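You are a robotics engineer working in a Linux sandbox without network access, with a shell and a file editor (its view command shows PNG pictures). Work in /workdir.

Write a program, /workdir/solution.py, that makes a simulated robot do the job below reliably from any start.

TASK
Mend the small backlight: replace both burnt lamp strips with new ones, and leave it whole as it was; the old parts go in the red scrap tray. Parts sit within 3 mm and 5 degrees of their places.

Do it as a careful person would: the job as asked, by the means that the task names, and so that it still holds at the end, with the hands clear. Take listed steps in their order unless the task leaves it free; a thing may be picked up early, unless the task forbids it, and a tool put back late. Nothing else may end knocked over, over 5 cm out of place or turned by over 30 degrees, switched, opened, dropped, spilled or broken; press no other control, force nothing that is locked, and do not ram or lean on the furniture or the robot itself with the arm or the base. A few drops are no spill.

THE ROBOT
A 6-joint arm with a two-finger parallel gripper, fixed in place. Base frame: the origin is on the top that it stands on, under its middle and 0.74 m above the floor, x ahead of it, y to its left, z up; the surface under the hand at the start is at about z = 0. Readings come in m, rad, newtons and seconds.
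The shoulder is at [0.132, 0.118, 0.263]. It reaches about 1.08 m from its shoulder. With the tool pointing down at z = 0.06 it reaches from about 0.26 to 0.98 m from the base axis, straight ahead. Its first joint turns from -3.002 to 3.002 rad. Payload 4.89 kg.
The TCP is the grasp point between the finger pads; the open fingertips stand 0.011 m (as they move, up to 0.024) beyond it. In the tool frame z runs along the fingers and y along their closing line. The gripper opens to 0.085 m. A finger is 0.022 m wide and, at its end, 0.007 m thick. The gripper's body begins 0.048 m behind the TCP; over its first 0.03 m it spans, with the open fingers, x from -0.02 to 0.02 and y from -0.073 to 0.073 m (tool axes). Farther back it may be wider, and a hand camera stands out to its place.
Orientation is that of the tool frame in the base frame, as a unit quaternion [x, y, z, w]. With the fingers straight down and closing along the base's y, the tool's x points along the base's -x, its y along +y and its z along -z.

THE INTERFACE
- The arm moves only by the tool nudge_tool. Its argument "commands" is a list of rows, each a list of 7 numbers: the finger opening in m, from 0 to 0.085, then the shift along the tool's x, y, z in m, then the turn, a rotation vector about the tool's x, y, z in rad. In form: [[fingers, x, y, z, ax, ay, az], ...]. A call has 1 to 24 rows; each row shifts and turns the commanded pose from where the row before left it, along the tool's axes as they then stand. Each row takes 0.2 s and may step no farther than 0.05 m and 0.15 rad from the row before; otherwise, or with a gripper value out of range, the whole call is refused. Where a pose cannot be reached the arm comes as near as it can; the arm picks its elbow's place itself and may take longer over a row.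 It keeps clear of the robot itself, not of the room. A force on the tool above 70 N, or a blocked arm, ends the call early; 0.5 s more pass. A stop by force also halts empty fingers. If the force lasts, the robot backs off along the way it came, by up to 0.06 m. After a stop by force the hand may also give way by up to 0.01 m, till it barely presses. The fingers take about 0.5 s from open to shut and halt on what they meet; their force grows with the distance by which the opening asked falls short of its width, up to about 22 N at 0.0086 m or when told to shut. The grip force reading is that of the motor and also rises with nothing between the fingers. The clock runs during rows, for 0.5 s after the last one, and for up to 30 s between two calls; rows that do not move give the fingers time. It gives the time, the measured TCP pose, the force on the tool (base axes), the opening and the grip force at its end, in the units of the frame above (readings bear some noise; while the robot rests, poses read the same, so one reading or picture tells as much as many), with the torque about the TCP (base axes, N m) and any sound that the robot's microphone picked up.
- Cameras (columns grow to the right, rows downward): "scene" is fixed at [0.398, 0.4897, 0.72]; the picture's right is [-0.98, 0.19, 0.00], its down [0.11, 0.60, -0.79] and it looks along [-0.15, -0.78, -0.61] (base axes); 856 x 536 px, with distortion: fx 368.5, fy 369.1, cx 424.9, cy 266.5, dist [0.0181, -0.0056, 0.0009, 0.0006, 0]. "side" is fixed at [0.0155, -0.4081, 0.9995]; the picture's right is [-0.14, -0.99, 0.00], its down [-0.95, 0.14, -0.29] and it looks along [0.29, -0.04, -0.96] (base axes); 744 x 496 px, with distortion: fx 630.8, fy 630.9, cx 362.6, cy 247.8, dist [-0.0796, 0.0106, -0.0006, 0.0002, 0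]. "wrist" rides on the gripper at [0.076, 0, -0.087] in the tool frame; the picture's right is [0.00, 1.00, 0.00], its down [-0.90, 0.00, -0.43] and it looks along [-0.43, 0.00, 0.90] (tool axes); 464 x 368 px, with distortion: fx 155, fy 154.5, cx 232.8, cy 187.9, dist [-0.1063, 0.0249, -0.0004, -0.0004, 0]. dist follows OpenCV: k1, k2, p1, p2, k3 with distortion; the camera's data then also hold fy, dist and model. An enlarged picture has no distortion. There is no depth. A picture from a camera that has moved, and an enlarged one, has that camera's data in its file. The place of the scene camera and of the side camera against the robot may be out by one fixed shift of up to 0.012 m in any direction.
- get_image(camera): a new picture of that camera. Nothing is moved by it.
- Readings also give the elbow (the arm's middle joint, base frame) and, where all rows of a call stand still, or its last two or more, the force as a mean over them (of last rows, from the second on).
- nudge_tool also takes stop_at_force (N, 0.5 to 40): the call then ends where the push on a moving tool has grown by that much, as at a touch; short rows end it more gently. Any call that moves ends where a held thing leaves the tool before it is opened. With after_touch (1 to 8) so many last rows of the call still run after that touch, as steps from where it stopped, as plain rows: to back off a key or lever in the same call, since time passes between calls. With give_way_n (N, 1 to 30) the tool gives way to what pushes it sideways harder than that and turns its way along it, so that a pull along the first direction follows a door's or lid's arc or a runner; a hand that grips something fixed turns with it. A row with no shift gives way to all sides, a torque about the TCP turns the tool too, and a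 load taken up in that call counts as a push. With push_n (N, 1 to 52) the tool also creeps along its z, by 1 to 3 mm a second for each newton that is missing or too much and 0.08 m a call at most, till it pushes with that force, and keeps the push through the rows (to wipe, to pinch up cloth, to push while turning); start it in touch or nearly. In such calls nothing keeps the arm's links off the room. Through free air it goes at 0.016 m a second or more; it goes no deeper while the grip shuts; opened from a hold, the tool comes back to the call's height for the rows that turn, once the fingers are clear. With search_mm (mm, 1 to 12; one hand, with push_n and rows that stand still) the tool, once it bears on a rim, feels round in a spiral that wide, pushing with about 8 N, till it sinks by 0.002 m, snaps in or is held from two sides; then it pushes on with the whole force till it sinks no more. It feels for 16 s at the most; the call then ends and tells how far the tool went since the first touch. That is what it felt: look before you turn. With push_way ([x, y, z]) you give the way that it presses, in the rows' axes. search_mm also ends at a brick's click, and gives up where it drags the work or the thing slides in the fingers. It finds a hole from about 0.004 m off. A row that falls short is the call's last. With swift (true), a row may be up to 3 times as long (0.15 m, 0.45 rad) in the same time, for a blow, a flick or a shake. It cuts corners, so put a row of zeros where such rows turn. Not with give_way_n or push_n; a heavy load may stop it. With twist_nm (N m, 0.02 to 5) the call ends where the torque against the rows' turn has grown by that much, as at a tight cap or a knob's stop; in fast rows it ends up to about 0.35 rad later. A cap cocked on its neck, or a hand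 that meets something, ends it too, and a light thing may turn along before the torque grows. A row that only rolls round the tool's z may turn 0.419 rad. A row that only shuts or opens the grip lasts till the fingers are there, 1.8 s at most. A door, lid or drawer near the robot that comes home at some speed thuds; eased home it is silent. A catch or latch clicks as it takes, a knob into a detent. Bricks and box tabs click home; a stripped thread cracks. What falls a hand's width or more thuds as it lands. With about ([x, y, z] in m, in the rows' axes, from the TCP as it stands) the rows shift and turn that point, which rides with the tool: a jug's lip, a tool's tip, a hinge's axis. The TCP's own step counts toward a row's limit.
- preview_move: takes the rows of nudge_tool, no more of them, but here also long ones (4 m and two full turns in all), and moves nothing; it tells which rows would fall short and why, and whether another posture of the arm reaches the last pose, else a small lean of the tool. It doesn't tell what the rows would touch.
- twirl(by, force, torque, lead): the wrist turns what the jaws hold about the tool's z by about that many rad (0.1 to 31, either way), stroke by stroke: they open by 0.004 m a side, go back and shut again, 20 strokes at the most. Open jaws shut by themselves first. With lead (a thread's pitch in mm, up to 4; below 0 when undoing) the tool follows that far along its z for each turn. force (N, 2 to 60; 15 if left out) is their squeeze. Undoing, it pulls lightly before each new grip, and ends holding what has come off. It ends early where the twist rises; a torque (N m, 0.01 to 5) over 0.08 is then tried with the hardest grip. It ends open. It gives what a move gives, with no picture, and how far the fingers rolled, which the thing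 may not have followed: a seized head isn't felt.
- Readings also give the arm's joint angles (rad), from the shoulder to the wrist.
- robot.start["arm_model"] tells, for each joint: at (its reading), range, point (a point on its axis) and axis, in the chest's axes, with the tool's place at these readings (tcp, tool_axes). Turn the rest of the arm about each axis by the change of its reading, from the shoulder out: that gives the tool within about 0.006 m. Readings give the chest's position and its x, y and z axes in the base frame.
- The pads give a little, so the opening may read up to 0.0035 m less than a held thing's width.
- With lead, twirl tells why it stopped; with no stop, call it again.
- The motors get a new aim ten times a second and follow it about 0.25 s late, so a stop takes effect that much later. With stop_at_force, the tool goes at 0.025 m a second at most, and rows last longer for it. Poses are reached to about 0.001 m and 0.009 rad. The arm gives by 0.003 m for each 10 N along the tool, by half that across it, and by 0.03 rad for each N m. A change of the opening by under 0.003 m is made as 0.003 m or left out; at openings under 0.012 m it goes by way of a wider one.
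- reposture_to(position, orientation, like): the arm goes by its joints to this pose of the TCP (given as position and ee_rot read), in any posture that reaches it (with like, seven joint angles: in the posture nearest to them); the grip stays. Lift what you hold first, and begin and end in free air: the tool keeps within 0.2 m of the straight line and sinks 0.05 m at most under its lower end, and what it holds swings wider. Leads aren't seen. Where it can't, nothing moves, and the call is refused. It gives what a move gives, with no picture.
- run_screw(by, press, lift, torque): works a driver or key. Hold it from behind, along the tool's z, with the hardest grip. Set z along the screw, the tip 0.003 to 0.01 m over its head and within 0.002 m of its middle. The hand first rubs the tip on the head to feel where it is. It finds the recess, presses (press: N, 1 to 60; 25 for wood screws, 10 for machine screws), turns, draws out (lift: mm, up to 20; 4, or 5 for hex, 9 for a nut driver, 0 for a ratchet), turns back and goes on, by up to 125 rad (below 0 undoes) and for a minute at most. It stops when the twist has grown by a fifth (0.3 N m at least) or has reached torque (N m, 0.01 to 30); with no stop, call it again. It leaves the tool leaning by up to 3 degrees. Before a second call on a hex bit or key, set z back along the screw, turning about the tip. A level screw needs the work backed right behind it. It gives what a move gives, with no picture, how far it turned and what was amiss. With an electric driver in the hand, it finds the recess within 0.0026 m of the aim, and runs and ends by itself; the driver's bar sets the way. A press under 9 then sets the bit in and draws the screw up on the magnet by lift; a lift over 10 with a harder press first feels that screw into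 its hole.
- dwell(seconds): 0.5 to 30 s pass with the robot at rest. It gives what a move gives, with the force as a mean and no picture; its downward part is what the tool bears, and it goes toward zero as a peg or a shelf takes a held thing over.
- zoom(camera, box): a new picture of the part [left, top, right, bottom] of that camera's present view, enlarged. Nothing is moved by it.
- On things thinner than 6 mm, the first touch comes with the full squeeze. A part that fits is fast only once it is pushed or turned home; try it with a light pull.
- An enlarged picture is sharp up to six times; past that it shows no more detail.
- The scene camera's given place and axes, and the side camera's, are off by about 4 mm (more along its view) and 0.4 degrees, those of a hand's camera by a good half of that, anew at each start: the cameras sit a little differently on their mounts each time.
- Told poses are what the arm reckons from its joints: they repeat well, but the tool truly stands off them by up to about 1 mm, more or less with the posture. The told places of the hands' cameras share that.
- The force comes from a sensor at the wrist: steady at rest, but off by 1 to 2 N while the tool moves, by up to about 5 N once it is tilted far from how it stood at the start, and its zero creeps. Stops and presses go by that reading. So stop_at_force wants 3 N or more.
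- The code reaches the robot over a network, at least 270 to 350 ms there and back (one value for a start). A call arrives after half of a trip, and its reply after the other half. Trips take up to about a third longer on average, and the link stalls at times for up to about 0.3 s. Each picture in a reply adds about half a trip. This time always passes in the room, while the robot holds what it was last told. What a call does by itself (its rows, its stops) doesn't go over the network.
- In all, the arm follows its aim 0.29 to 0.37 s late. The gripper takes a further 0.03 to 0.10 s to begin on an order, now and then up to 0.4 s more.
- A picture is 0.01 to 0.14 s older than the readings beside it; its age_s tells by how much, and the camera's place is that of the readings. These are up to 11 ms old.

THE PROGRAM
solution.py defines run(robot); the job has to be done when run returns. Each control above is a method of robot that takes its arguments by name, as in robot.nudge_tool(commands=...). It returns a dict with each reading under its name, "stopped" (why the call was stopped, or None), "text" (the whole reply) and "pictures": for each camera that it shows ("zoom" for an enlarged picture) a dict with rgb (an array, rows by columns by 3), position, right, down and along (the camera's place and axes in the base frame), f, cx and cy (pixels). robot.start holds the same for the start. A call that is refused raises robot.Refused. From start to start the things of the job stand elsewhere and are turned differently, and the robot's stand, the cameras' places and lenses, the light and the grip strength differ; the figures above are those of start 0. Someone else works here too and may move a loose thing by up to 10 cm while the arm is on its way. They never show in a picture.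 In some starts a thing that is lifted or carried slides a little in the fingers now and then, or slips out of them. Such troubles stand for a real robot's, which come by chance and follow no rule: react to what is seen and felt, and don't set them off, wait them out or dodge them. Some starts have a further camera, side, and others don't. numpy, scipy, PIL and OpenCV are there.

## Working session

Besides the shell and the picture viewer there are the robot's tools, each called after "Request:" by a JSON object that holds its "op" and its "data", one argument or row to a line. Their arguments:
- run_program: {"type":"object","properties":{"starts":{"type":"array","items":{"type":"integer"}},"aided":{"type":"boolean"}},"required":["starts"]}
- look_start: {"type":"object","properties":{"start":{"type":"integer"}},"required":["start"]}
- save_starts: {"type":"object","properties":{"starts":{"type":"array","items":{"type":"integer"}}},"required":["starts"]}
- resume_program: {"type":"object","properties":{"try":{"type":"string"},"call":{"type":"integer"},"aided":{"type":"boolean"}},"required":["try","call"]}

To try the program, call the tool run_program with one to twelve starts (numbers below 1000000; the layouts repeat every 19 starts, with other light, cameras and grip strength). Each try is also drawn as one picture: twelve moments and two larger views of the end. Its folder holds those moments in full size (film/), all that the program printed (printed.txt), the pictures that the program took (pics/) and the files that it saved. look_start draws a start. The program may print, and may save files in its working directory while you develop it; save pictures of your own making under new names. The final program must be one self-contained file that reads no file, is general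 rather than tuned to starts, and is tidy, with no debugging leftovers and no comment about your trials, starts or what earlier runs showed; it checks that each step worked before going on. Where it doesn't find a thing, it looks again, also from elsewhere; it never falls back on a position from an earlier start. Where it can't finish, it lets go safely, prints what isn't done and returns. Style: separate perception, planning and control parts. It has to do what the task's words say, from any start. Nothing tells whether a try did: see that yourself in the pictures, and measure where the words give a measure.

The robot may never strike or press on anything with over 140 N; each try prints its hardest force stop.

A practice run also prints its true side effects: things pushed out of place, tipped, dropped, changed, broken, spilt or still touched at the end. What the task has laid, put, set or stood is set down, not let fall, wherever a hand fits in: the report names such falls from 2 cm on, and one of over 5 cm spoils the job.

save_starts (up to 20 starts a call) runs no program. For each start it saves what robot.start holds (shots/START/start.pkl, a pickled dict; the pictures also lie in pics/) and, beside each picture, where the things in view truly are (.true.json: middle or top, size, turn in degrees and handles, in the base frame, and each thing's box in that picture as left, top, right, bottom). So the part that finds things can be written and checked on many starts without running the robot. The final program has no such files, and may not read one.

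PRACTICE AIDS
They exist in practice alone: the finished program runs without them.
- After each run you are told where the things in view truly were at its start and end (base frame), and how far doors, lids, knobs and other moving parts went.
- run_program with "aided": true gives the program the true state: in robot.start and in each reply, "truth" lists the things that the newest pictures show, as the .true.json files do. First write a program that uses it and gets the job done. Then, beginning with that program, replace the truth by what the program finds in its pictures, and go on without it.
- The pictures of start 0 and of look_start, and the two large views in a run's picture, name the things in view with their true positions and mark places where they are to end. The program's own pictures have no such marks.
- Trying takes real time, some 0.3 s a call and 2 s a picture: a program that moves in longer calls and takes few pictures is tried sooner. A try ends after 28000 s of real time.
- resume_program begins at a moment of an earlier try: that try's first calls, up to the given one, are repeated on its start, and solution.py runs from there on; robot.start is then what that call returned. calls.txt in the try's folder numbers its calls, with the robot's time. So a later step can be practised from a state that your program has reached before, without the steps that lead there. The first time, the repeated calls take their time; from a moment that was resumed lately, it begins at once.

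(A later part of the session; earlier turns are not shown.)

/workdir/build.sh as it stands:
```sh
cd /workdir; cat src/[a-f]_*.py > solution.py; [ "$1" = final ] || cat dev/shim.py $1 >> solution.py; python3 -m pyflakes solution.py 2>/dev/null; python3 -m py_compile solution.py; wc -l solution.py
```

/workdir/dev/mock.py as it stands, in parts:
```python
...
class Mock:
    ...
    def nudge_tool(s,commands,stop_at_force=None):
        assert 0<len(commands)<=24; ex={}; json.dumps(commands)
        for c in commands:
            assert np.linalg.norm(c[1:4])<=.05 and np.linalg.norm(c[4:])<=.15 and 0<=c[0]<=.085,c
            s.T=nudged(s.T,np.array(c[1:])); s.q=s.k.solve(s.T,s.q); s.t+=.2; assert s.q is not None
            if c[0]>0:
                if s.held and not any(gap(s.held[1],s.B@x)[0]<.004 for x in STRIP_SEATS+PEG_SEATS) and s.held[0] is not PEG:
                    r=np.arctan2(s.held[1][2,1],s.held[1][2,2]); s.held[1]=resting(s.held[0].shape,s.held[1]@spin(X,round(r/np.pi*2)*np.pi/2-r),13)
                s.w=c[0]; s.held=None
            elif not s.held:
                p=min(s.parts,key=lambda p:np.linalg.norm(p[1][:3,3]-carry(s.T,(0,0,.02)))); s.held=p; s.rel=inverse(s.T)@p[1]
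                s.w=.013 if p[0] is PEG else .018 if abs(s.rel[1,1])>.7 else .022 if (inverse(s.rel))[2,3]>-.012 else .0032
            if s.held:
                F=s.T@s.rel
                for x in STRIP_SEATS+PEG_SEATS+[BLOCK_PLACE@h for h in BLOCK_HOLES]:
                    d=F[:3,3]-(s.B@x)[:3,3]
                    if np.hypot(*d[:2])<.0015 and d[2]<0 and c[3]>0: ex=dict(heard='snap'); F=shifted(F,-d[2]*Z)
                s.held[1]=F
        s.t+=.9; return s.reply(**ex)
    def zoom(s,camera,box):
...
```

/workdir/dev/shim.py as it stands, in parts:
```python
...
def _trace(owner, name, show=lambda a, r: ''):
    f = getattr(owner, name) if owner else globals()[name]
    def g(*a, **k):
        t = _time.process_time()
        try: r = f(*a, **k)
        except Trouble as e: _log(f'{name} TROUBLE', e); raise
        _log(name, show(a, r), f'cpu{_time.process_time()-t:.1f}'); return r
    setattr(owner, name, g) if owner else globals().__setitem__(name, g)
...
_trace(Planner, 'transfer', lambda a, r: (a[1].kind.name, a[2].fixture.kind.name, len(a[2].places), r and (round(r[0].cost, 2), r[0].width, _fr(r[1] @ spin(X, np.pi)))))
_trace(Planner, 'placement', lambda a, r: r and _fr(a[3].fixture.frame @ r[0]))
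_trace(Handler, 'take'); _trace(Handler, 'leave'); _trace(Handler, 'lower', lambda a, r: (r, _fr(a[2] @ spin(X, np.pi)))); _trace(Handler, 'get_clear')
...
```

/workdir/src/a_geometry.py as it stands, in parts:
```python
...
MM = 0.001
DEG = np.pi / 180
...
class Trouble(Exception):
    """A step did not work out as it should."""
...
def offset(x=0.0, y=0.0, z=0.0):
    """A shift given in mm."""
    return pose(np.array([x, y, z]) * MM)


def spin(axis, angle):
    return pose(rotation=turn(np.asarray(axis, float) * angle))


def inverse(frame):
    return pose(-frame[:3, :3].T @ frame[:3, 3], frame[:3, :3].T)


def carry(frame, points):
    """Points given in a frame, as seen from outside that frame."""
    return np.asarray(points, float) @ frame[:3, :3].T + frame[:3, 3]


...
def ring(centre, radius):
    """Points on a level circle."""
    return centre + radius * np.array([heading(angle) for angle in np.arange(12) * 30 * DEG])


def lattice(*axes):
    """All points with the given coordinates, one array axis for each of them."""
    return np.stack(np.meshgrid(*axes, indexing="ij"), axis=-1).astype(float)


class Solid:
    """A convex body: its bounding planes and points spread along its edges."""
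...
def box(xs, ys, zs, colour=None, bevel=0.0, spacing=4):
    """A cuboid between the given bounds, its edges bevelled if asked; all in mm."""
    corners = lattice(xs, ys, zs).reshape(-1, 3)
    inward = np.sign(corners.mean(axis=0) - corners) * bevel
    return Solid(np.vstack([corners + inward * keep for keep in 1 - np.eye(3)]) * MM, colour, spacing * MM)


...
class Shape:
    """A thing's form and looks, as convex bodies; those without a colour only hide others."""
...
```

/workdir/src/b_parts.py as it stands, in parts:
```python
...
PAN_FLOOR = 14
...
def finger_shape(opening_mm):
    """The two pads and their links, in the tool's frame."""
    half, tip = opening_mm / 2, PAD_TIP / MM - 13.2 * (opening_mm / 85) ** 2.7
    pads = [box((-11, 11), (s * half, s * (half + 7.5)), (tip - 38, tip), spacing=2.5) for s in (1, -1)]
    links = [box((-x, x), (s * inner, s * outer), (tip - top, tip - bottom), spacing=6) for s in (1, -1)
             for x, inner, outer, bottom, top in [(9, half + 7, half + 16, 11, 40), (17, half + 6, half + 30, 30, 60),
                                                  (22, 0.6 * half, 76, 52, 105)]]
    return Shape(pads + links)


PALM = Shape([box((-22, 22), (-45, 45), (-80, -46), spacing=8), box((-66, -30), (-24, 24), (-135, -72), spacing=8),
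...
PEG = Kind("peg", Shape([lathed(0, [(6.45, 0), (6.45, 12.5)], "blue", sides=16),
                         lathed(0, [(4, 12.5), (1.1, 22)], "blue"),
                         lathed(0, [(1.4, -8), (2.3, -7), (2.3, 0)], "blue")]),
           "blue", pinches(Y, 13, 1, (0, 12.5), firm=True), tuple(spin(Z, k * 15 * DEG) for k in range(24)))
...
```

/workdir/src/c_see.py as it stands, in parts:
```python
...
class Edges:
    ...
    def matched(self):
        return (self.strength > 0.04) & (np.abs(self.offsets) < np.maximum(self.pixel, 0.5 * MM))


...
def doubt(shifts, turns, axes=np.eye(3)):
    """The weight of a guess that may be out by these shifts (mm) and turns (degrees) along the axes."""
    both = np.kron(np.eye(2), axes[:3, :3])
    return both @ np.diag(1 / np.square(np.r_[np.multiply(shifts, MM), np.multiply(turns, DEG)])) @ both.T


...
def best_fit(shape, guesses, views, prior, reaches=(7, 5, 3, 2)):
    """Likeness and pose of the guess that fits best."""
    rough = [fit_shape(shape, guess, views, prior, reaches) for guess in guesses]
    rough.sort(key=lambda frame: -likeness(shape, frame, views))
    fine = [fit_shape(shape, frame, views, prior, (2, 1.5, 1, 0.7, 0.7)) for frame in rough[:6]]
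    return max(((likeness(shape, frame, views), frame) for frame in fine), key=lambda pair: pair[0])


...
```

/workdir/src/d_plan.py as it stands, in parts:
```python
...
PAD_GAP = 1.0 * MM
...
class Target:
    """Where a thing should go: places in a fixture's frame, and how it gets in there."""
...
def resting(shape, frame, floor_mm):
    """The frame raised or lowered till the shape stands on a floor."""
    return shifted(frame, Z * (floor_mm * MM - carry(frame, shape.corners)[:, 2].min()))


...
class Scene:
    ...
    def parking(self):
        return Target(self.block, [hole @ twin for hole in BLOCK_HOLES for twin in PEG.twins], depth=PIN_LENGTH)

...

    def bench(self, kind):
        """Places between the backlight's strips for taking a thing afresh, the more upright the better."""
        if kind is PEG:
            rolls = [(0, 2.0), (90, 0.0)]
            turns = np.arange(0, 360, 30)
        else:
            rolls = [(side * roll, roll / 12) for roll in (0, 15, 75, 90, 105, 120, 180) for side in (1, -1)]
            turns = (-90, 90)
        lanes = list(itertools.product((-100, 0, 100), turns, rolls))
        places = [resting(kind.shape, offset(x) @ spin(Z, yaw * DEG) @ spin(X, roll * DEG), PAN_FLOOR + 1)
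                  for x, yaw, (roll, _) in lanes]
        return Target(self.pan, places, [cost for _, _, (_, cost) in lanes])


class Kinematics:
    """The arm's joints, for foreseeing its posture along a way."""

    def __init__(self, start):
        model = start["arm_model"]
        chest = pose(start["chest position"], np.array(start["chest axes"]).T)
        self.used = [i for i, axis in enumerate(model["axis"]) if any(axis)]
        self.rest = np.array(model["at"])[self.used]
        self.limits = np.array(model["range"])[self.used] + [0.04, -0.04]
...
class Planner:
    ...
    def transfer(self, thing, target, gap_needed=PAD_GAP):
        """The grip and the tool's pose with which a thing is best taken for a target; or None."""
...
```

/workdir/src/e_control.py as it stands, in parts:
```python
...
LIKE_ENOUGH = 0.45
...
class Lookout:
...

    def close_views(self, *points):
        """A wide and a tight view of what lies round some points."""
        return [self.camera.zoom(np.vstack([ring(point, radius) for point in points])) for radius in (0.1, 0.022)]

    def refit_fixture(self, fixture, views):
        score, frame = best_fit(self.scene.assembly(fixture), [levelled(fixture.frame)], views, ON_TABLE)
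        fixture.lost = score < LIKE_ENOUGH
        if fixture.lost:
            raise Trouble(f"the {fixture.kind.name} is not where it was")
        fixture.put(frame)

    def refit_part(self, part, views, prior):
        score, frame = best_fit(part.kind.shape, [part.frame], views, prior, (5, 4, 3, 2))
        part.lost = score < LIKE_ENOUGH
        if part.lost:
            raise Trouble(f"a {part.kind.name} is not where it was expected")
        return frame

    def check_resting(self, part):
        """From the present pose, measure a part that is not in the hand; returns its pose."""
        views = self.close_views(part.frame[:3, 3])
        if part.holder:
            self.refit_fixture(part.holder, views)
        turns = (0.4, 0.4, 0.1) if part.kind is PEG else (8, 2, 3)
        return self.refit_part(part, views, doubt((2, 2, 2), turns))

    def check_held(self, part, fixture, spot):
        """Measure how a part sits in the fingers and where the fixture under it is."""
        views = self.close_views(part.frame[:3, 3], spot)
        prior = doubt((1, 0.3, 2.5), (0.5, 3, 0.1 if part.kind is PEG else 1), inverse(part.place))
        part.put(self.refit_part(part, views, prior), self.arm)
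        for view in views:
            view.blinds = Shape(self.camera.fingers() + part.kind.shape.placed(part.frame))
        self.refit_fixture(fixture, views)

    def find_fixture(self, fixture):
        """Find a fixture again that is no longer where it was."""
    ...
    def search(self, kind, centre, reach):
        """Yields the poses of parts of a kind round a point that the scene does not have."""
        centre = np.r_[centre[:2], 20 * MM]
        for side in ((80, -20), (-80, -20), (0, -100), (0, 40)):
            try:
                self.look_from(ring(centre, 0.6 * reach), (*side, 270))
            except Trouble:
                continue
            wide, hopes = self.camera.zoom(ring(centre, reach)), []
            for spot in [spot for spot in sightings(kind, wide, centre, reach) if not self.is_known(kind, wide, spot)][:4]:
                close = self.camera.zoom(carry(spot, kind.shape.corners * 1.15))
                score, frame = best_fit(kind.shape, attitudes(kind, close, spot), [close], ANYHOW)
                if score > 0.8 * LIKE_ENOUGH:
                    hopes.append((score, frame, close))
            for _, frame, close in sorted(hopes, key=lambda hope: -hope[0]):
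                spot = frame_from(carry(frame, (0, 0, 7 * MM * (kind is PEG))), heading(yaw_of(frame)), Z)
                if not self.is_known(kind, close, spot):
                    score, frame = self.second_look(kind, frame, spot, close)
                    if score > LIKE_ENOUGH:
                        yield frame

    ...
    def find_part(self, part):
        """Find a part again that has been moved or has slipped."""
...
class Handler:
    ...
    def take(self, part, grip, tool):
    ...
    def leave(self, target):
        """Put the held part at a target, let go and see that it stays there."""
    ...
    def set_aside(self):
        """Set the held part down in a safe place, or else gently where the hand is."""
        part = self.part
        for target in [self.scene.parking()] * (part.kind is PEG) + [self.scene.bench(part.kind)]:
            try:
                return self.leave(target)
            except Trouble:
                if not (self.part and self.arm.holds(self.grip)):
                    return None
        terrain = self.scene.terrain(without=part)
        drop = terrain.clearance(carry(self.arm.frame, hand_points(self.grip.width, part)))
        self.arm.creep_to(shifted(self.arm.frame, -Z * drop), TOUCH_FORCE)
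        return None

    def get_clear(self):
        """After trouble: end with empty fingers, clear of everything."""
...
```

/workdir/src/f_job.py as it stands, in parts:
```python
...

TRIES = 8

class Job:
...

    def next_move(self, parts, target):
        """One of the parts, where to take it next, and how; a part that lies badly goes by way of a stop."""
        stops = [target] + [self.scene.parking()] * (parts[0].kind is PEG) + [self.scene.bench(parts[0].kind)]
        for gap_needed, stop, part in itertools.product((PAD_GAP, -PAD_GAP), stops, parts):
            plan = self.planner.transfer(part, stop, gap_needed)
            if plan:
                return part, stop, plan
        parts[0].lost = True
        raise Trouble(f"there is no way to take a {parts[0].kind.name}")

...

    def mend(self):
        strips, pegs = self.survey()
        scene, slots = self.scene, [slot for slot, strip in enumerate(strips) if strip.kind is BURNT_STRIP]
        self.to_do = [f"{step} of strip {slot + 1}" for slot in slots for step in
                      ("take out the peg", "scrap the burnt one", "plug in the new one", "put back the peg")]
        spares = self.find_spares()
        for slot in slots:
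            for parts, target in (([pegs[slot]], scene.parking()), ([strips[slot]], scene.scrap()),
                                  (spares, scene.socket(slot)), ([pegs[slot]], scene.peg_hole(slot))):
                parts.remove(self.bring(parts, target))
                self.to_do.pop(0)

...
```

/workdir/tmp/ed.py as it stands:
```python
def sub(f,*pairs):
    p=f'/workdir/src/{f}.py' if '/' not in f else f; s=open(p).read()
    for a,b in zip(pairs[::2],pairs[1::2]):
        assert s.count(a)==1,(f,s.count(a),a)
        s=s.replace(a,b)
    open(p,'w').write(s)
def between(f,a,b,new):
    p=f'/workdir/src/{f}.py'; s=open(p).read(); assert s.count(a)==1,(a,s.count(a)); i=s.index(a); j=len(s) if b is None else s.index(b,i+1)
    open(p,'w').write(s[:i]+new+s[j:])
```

View /workdir/tmp/m.png

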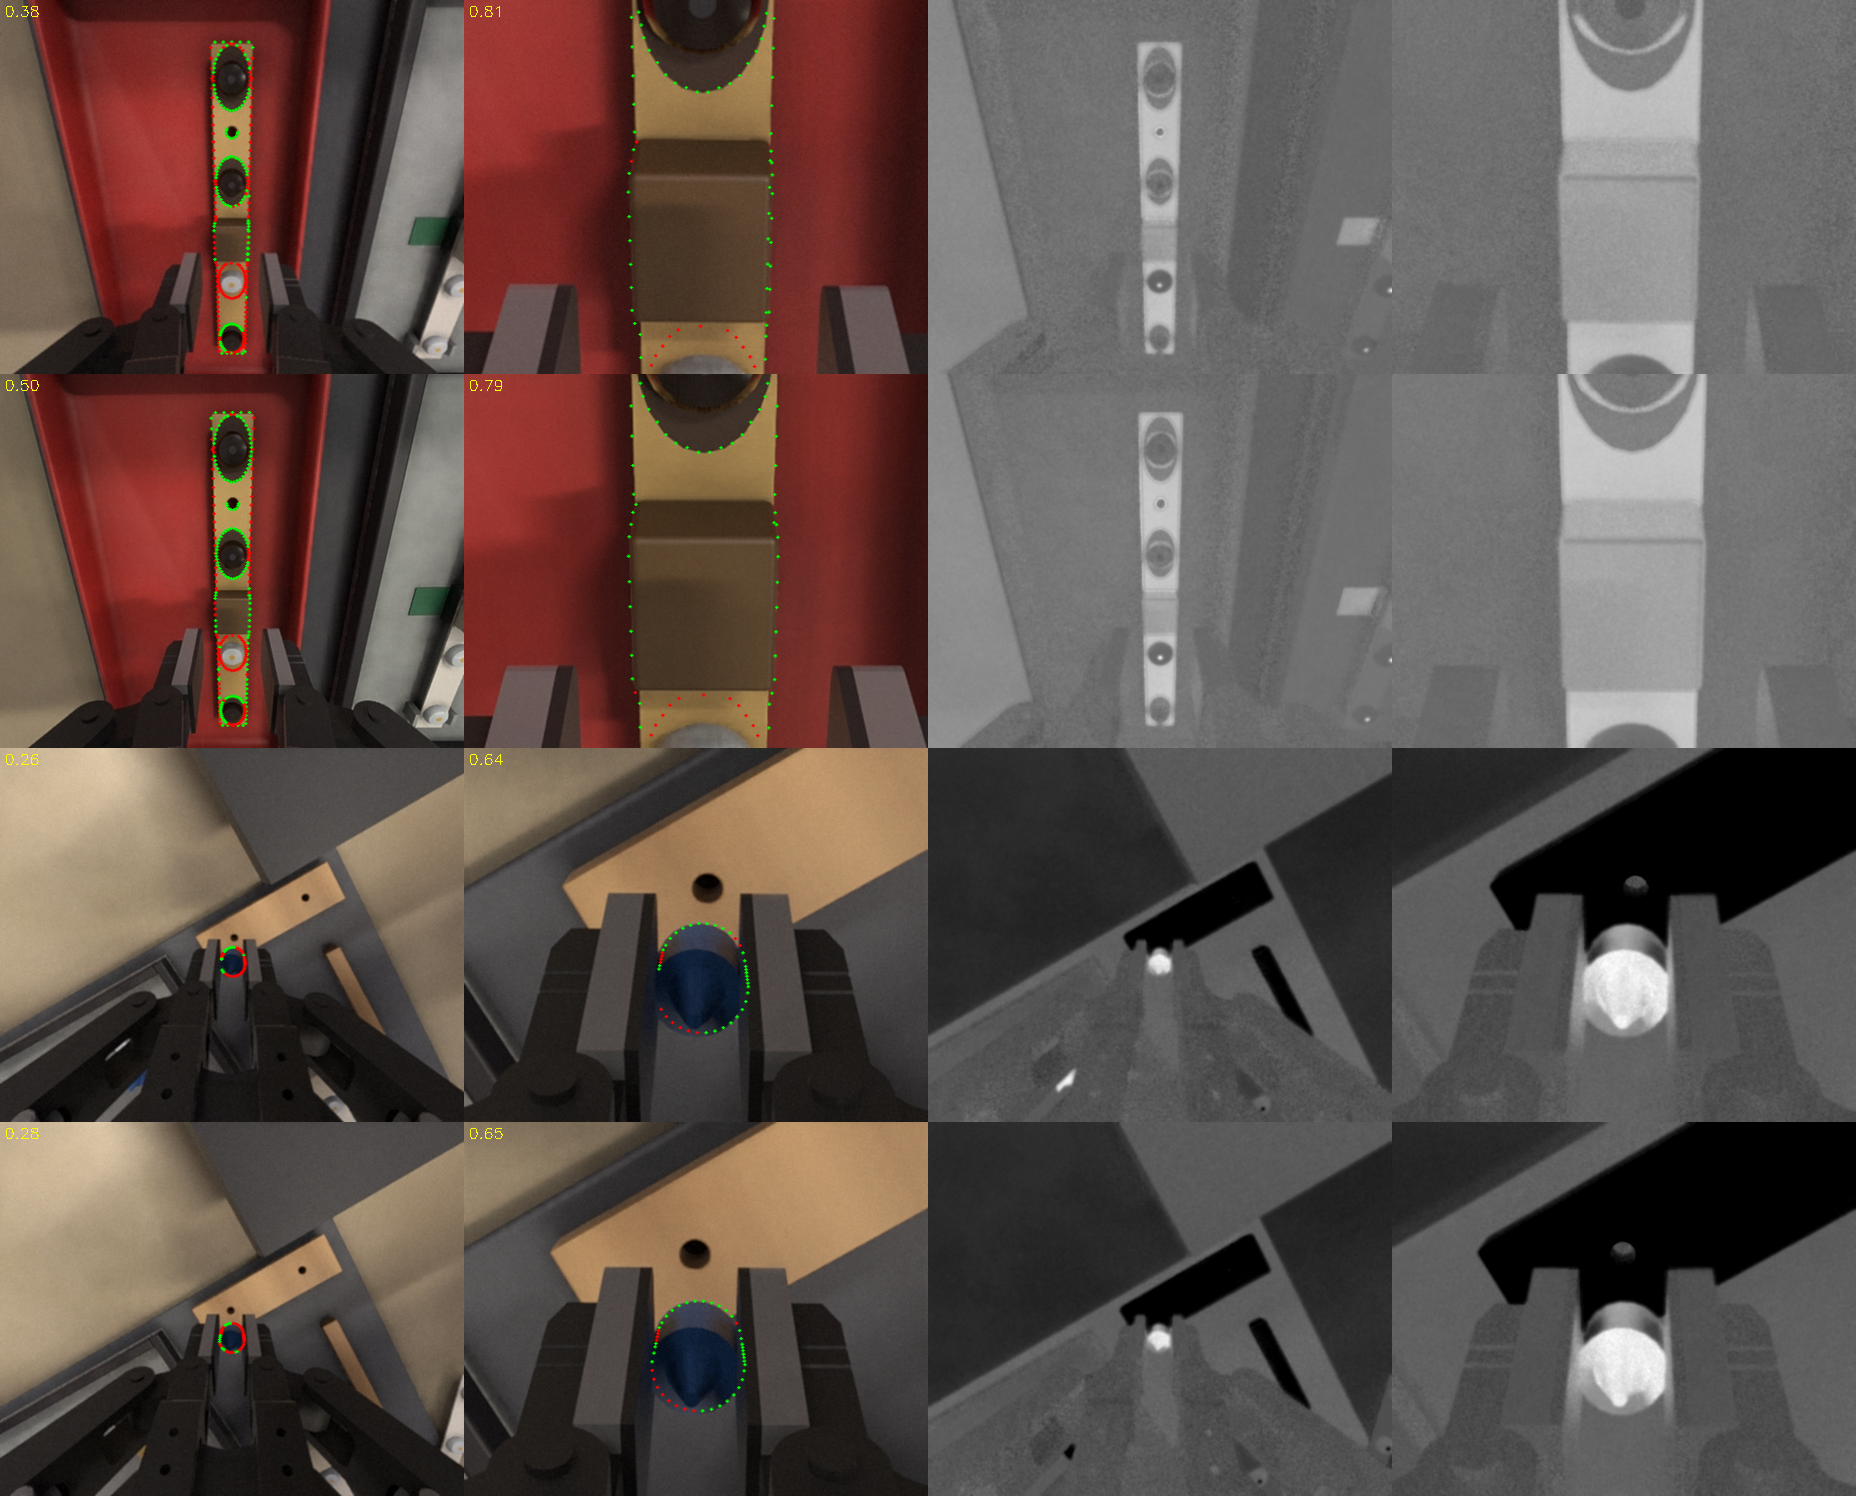

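```bash
cd /workdir; python3 - <<'E'
import sys; sys.path.insert(0,'/workdir/tmp')
from ed import *
sub('c_see','np.maximum(self.pixel, 0.5 * MM))','np.maximum(1.4 * self.pixel, 0.6 * MM))')
between('e_control','    def close_views(','    def refit_fixture','''    def close_views(self, part, fixture, spot):
        """A wide and a tight view of a part and of a spot on a fixture."""
        around = ring(spot, 0.125 if fixture is self.scene.tray else 0.065)
        return [self.camera.zoom(np.vstack([part.marks, around])),
                self.camera.zoom(np.vstack([ring(point, 0.022) for point in (part.frame[:3, 3], spot)]))]

''')
sub('e_control','''        score, frame = best_fit(part.kind.shape, [part.frame], views, prior, (5, 4, 3, 2))
''','''        views = views[-1:] if part.kind is PEG else views
        score, frame = best_fit(part.kind.shape, [part.frame], views, prior, (5, 4, 3, 2))
''','views = self.close_views(part.frame[:3, 3])','views = self.close_views(part, part.holder, part.frame[:3, 3])',
'views = self.close_views(part.frame[:3, 3], spot)','views = self.close_views(part, fixture, spot)',
'doubt((1, 0.3, 2.5), (0.5, 3, 0.1 if part.kind is PEG else 1), inverse(part.place))','doubt((1, 1, 2), (0.3, 1, 0.1) if part.kind is PEG else (1, 3, 1), inverse(part.place))',
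'''                    if score > LIKE_ENOUGH:
                        yield''','''                    if score > 1.25 * LIKE_ENOUGH:
                        yield''')
E
sh build.sh; cat > tmp/mk.sh <<'E'
for i in "$@"; do echo "--- $i: $(python3 /workdir/dev/mock.py $i | head -n -10 | tr '\n' ' ' | cut -c1-700)"; cp /workdir/tmp/mock/log.txt /workdir/tmp/mock$i.txt; grep "TROUBLE\|transfer.*None\|backlight', 84" /workdir/tmp/mock$i.txt | sed 's/np.float64//; s/0000000000[0-9]*//; s/  */ /g' | head -12; done
E
sh tmp/mk.sh 1 3 4 6 9 10 11 12 17 8
```

```text
1644 solution.py
--- 1: Stopped: a new strip is not where it was expected. Not done: plug in the new one of strip 3; put back the peg of strip 3. 
 155.3 #118 leave TROUBLE a peg does not sit right
 157.0 #119 transfer ('peg', 'backlight', 24, None) cpu1.1
 157.0 #119 transfer ('peg', 'peg block', 48, None) cpu1.6
 157.0 #119 transfer ('peg', 'backlight', 72, None) cpu2.0
 232.5 #184 transfer ('new strip', 'backlight', 1, None) cpu0.0
 232.5 #186 transfer ('new strip', 'backlight', 84, ((1.05), 0.0032, '[-387.9 102.7 41.2 | yaw -166.0 pitch -30.5 roll 0.0]')) cpu0.2
 261.5 #206 leave TROUBLE a new strip is not where it was expected
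 272.4 #217 transfer ('new strip', 'backlight', 1, None) cpu0.0
 272.4 #219 transfer ('new strip', 'backlight', 84, ((0.48), 0.022, '[12.4 -0.0 40.2 | yaw -180.0 pitch -0.4 roll -0.1]')) cpu0.5
 294.7 #238 transfer ('new strip', 'backlight', 1, None) cpu0.0
 294.7 #240 transfer ('new strip', 'backlight', 84, ((0.48), 0.022, '[-88.6 0.3 40.1 | yaw -180.0 pitch -0.5 roll 0.0]')) cpu0.6
 316.2 #259 transfer ('new strip', 'backlight', 1, None) cpu0.0
--- 3: The backlight is mended. 
 244.4 #203 leave TROUBLE a peg does not sit right
--- 4: Stopped: there is no way to take a burnt strip. Not done: scrap the burnt one of strip 3; plug in the new one of strip 3; put back the peg of strip 3. 
 187.8 #159 leave TROUBLE a burnt strip is not where it was expected
 199.7 #170 transfer ('burnt strip', 'scrap tray', 144, None) cpu0.1
 199.7 #170 transfer ('burnt strip', 'backlight', 84, None) cpu0.1
 199.7 #170 transfer ('burnt strip', 'scrap tray', 144, None) cpu0.1
 199.7 #170 transfer ('burnt strip', 'backlight', 84, None) cpu0.1
 208.7 #180 transfer ('burnt strip', 'scrap tray', 144, None) cpu0.1
 208.7 #180 transfer ('burnt strip', 'backlight', 84, None) cpu0.1
 208.7 #180 transfer ('burnt strip', 'scrap tray', 144, None) cpu0.1
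 208.7 #180 transfer ('burnt strip', 'backlight', 84, None) cpu0.1
 217.7 #190 transfer ('burnt strip', 'scrap tray', 144, None) cpu0.1
 217.7 #190 transfer ('burnt strip', 'backlight', 84, None) cpu0.1
 217.7 #190 transfer ('burnt strip', 'scrap tray', 144, None) cpu0.1
--- 6: The backlight is mended. 
 84.7 #72 transfer ('new strip', 'backlight', 1, None) cpu0.0
 141.0 #117 leave TROUBLE a peg does not sit right
 166.9 #140 leave TROUBLE a peg does not sit right
 192.2 #163 leave TROUBLE a peg does not sit right
 217.3 #186 leave TROUBLE a peg does not sit right
 292.9 #252 transfer ('new strip', 'backlight', 1, None) cpu0.0
 292.9 #252 transfer ('new strip', 'backlight', 84, None) cpu0.1
 292.9 #252 transfer ('new strip', 'backlight', 1, None) cpu0.0
 292.9 #254 transfer ('new strip', 'backlight', 84, ((1.3), 0.022, '[-251.9 106.5 41.3 | yaw -17.0 pitch 0.6 roll 0.1]')) cpu0.2
 319.2 #273 transfer ('new strip', 'backlight', 1, None) cpu0.0
 319.2 #275 transfer ('new strip', 'backlight', 84, ((1.3), 0.022, '[-117.8 0.0 43.8 | yaw 180.0 pitch 15.4 roll -0.1]')) cpu0.2
 403.4 #339 leave TROUBLE a peg does not sit right
--- 9: The backlight is mended. 
--- 10: Stopped: a peg cannot be found. Not done: put back the peg of strip 3. 
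 140.0 #117 leave TROUBLE a peg does not sit right
 280.4 #229 leave TROUBLE a peg is not where it was expected
 326.1 #277 find_part TROUBLE a peg cannot be found
 371.0 #325 find_part TROUBLE a peg cannot be found
 415.9 #373 find_part TROUBLE a peg cannot be found
 460.8 #421 find_part TROUBLE a peg cannot be found
 505.7 #469 find_part TROUBLE a peg cannot be found
 550.6 #517 find_part TROUBLE a peg cannot be found
 595.5 #565 find_part TROUBLE a peg cannot be found
 597.2 #566 bring TROUBLE a peg cannot be found
--- 11: The backlight is mended. 
 81.7 #72 transfer ('new strip', 'backlight', 1, None) cpu0.1
 81.7 #72 transfer ('new strip', 'backlight', 1, None) cpu0.0
 81.7 #74 transfer ('new strip', 'backlight', 84, (0.04, 0.022, '[-270.4 25.6 46.0 | yaw -179.9 pitch 1.3 roll -0.3]')) cpu0.2
 209.5 #180 transfer ('new strip', 'backlight', 1, None) cpu0.0
 209.5 #182 transfer ('new strip', 'backlight', 84, ((1.05), 0.0032, '[-313.4 37.4 50.5 | yaw -170.0 pitch 8.5 roll -0.1]')) cpu0.2
 235.4 #201 transfer ('new strip', 'backlight', 1, None) cpu0.0
 235.4 #203 transfer ('new strip', 'backlight', 84, ((1.3), 0.022, '[-84.0 0.3 44.0 | yaw -0.3 pitch 15.5 roll -0.2]')) cpu0.2
--- 12: The backlight is mended. 
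 135.5 #116 leave TROUBLE a peg does not sit right
--- 17: The backlight is mended. 
--- 8: Stopped: a peg does not sit right. Not done: put back the peg of strip 1; take out the peg of strip 3; scrap the burnt one of strip 3; plug in the new one of strip 3; put back the peg of strip 3. 
 136.3 #116 leave TROUBLE a peg does not sit right
 138.0 #117 transfer ('peg', 'backlight', 24, None) cpu1.2
 138.0 #117 transfer ('peg', 'peg block', 48, None) cpu2.2
 138.0 #117 transfer ('peg', 'backlight', 72, None) cpu2.2
 161.6 #139 leave TROUBLE a peg does not sit right
 163.3 #140 transfer ('peg', 'backlight', 24, None) cpu1.1
 163.3 #140 transfer ('peg', 'peg block', 48, None) cpu2.1
 163.3 #140 transfer ('peg', 'backlight', 72, None) cpu2.3
 186.9 #162 leave TROUBLE a peg does not sit right
 188.6 #163 transfer ('peg', 'backlight', 24, None) cpu1.2
 188.6 #163 transfer ('peg', 'peg block', 48, None) cpu2.2
 188.6 #163 transfer ('peg', 'backlight', 72, None) cpu2.3
```

```bash
cd /workdir; python3 - <<'E'
import sys; sys.path.insert(0,'/workdir/tmp')
from ed import *
sub('/workdir/dev/mock.py',"and d[2]<0 and c[3]>0: ex=dict(heard='snap');","and d[2]<0: ex=dict(heard='snap');",
 "round(r/np.pi*2)*np.pi/2-r),13)","np.sign(r)*(0 if abs(r)<.39 else .99 if abs(r)<1.15 else np.pi/2 if abs(r)<2.4 else np.pi)-r),13)")
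between('b_parts','    links = [box(','    return Shape(pads + links)','''    links = [box((-x, x), (s * inner, s * outer), (tip - top, tip - bottom), spacing=6) for s in (1, -1)
             for x, inner, outer, bottom, top in [(9, half + 7, half + 16, 11, 40), (17, half + 6, half + 30, 30, 60)]]
    knuckles = [(20, 0.6 * half, half + 33, 44), (21, 0, 64 + 0.28 * half, 80), (21, 0, 64 + 0.28 * half, 112)]
    links += [Solid(np.vstack([lattice((-x, x), (s * inner, s * outer), [tip - back]).reshape(-1, 3)
                               for x, inner, outer, back in knuckles]) * MM, spacing=6 * MM) for s in (1, -1)]
''')
between('d_plan','    def bench(self','class Kinematics','''    def in_tray(self, part):
        corners = np.abs(carry(inverse(self.tray.frame), part.marks))
        return bool(np.all(corners.max(axis=0) < np.array([55, 120, 40]) * MM))

    def bench(self, kind):
        """Places between the backlight's strips for taking a part afresh.

        A strip's cost goes by how it ends up when let go at a roll: upright, aslant, on its side or on its head.
        """
        if kind is PEG:
            yaws, rolls = np.arange(0, 360, 30), {0: 2, 90: 0}
        else:
            yaws, rolls = (-90, 90), {0: 0, 8: 0.7, 15: 1.5, 57: 10, 90: 20, 105: 21, 120: 23, 180: 40}
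        ways = list(itertools.product((-100, 0, 100), yaws, rolls, (1, -1)))
        places = [resting(kind.shape, offset(x) @ spin(Z, yaw * DEG) @ spin(X, side * roll * DEG), PAN_FLOOR + 1)
                  for x, yaw, roll, side in ways]
        return Target(self.pan, places, [rolls[roll] for _, _, roll, _ in ways])


''')
between('f_job','    def next_move(','    def mend(','''    def find_lost_things(self):
        for fixture in (self.scene.pan, self.scene.tray, self.scene.block):
            if fixture.lost:
                self.lookout.find_fixture(fixture)
        for part in self.scene.parts:
            if part.lost:
                self.lookout.find_part(part)

    def next_move(self, parts, target):
        """One of the parts, where to take it next, and how; a part that lies badly goes by way of a stop."""
        stops = [target] + self.scene.stops(parts[0].kind)
        for gap_needed, stop, part in itertools.product((PAD_GAP, -PAD_GAP), stops, parts):
            plan = self.planner.transfer(part, stop, gap_needed)
            if plan:
                return part, stop, plan
        parts[0].lost = True
        raise Trouble(f"there is no way to take a {parts[0].kind.name}")

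    def bring(self, parts, target):
        """Get one of the parts to a target, whatever moves or slips meanwhile; returns that part."""
        trouble = Trouble("a part could not be turned the right way up")
        for _ in range(TRIES):
            self.find_lost_things()
            if target.fixture is self.scene.tray and self.scene.in_tray(parts[0]):
                return parts[0]
            try:
                part, stop, plan = self.next_move(parts, target)
                self.handler.take(part, *plan)
                self.handler.leave(stop)
                if stop is target:
                    return part
                parts = [part]
            except Trouble as latest:
                trouble = latest
                self.handler.get_clear()
        raise trouble

''')
sub('d_plan','''        return Target(self.pan, places, [rolls[roll] for _, _, roll, _ in ways])
''','''        return Target(self.pan, places, [rolls[roll] for _, _, roll, _ in ways])

    def stops(self, kind):
        """Where a part may be left for a while, the best first."""
        return [self.parking(), self.bench(kind)] if kind is PEG else [self.bench(kind)]
''')
sub('e_control','[self.scene.parking()] * (part.kind is PEG) + [self.scene.bench(part.kind)]','self.scene.stops(part.kind)')
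sub('f_job','TRIES = 8','TRIES = 10')
sub('/workdir/dev/shim.py',"_trace(Planner, 'placement'","_trace(Planner, 'placement'")
E
sh build.sh; sed -i "s/backlight', 84/backlight', 96/" tmp/mk.sh; sh tmp/mk.sh 1 4 6 11 8 14; grep "placement" tmp/mock1.txt tmp/mock6.txt tmp/mock11.txt | grep -v "roll -\?0.0"
```

```text
1660 solution.py
--- 1: The backlight is mended. 
 190.4 #159 transfer ('new strip', 'backlight', 1, None) cpu0.0
 190.4 #161 transfer ('new strip', 'backlight', 96, ((1.05), 0.0032, '[-387.9 102.7 41.2 | yaw -166.0 pitch -30.5 roll 0.0]')) cpu0.2
 219.4 #181 leave TROUBLE a new strip is not where it was expected
 230.3 #192 transfer ('new strip', 'backlight', 1, None) cpu0.0
 230.3 #194 transfer ('new strip', 'backlight', 96, ((0.48), 0.022, '[12.4 -0.0 40.3 | yaw -180.0 pitch -0.4 roll -0.1]')) cpu0.7
 252.8 #213 transfer ('new strip', 'backlight', 1, None) cpu0.0
 252.8 #215 transfer ('new strip', 'backlight', 96, ((0.41), 0.022, '[20.0 0.0 41.4 | yaw 179.9 pitch -42.1 roll 0.1]')) cpu0.1
--- 4: The backlight is mended. 
--- 6: The backlight is mended. 
 84.7 #72 transfer ('new strip', 'backlight', 1, None) cpu0.0
 191.5 #160 transfer ('new strip', 'backlight', 1, None) cpu0.0
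 191.5 #160 transfer ('new strip', 'backlight', 96, None) cpu0.1
 191.5 #160 transfer ('new strip', 'backlight', 1, None) cpu0.0
 191.5 #162 transfer ('new strip', 'backlight', 96, ((1.3), 0.022, '[-251.9 106.5 41.3 | yaw -17.0 pitch 0.6 roll 0.1]')) cpu0.2
 217.8 #181 transfer ('new strip', 'backlight', 1, None) cpu0.0
 217.8 #183 transfer ('new strip', 'backlight', 96, ((1.21), 0.022, '[-115.3 0.3 45.5 | yaw -0.0 pitch -12.2 roll 0.1]')) cpu0.4
--- 11: The backlight is mended. 
 81.7 #72 transfer ('new strip', 'backlight', 1, None) cpu0.1
 81.7 #72 transfer ('new strip', 'backlight', 1, None) cpu0.0
 81.7 #74 transfer ('new strip', 'backlight', 96, (0.04, 0.022, '[-270.4 25.6 46.0 | yaw -179.9 pitch 1.3 roll -0.3]')) cpu0.2
 209.5 #180 transfer ('new strip', 'backlight', 1, None) cpu0.0
 209.5 #182 transfer ('new strip', 'backlight', 96, ((1.05), 0.0032, '[-313.4 37.4 50.5 | yaw -170.0 pitch 8.5 roll -0.1]')) cpu0.2
 235.4 #201 transfer ('new strip', 'backlight', 1, None) cpu0.0
 235.4 #203 transfer ('new strip', 'backlight', 96, ((1.3), 0.022, '[-82.2 0.4 43.8 | yaw -0.2 pitch 15.5 roll -0.1]')) cpu0.2
--- 8: The backlight is mended. 
--- 14: The backlight is mended. 
tmp/mock1.txt: 124.8 #105 placement [-150.1 -55.6 23.2 | yaw -135.1 pitch -0.0 roll -0.1] cpu0.1
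tmp/mock1.txt: 205.2 #171 placement [0.0 -0.2 28.6 | yaw 90.0 pitch -0.1 roll 120.0] cpu0.1
tmp/mock1.txt: 240.6 #203 placement [-0.0 0.1 23.6 | yaw 90.0 pitch 0.0 roll 57.0] cpu0.1
tmp/mock1.txt: 320.5 #268 placement [50.0 -56.2 23.0 | yaw -135.0 pitch 0.0 roll -0.1] cpu0.1
tmp/mock6.txt: 125.9 #106 placement [-150.0 -55.6 23.1 | yaw -120.0 pitch -0.0 roll -0.1] cpu0.1
tmp/mock6.txt: 205.2 #171 placement [-100.0 -0.1 23.5 | yaw -90.0 pitch 0.1 roll 57.0] cpu0.1
tmp/mock6.txt: 228.3 #192 placement [-99.8 0.3 23.5 | yaw -90.0 pitch 0.1 roll 8.1] cpu0.1
tmp/mock6.txt: 280.2 #235 placement [50.0 -56.2 23.0 | yaw -120.0 pitch 0.0 roll -0.1] cpu0.1
tmp/mock11.txt:  94.8 #83  placement [-100.0 0.3 23.1 | yaw -90.0 pitch 0.0 roll -0.1] cpu0.1
tmp/mock11.txt: 222.8 #191 placement [-100.0 -0.1 28.6 | yaw 90.0 pitch -0.1 roll 120.0] cpu0.1
tmp/mock11.txt: 250.6 #213 placement [-100.1 0.4 24.0 | yaw -90.0 pitch -0.0 roll 15.0] cpu0.4
```

```bash
cd /workdir; ls; wc -l src/*.py; cat build.sh; ls runs | tail -8; nproc
```

```text
__pycache__
build.sh
dev
pics
runs
shots
solution.py
src
start0
tmp
  248 src/a_geometry.py
  160 src/b_parts.py
  289 src/c_see.py
  388 src/d_plan.py
  368 src/e_control.py
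  132 src/f_job.py
 1585 total
cd /workdir; cat src/[a-f]_*.py > solution.py; [ "$1" = final ] || cat dev/shim.py $1 >> solution.py; python3 -m pyflakes solution.py 2>/dev/null; python3 -m py_compile solution.py; wc -l solution.py
010_start18
011_start16
011_start18
011_start2
012_start0
012_start18
012_start3
012_start4
2
```

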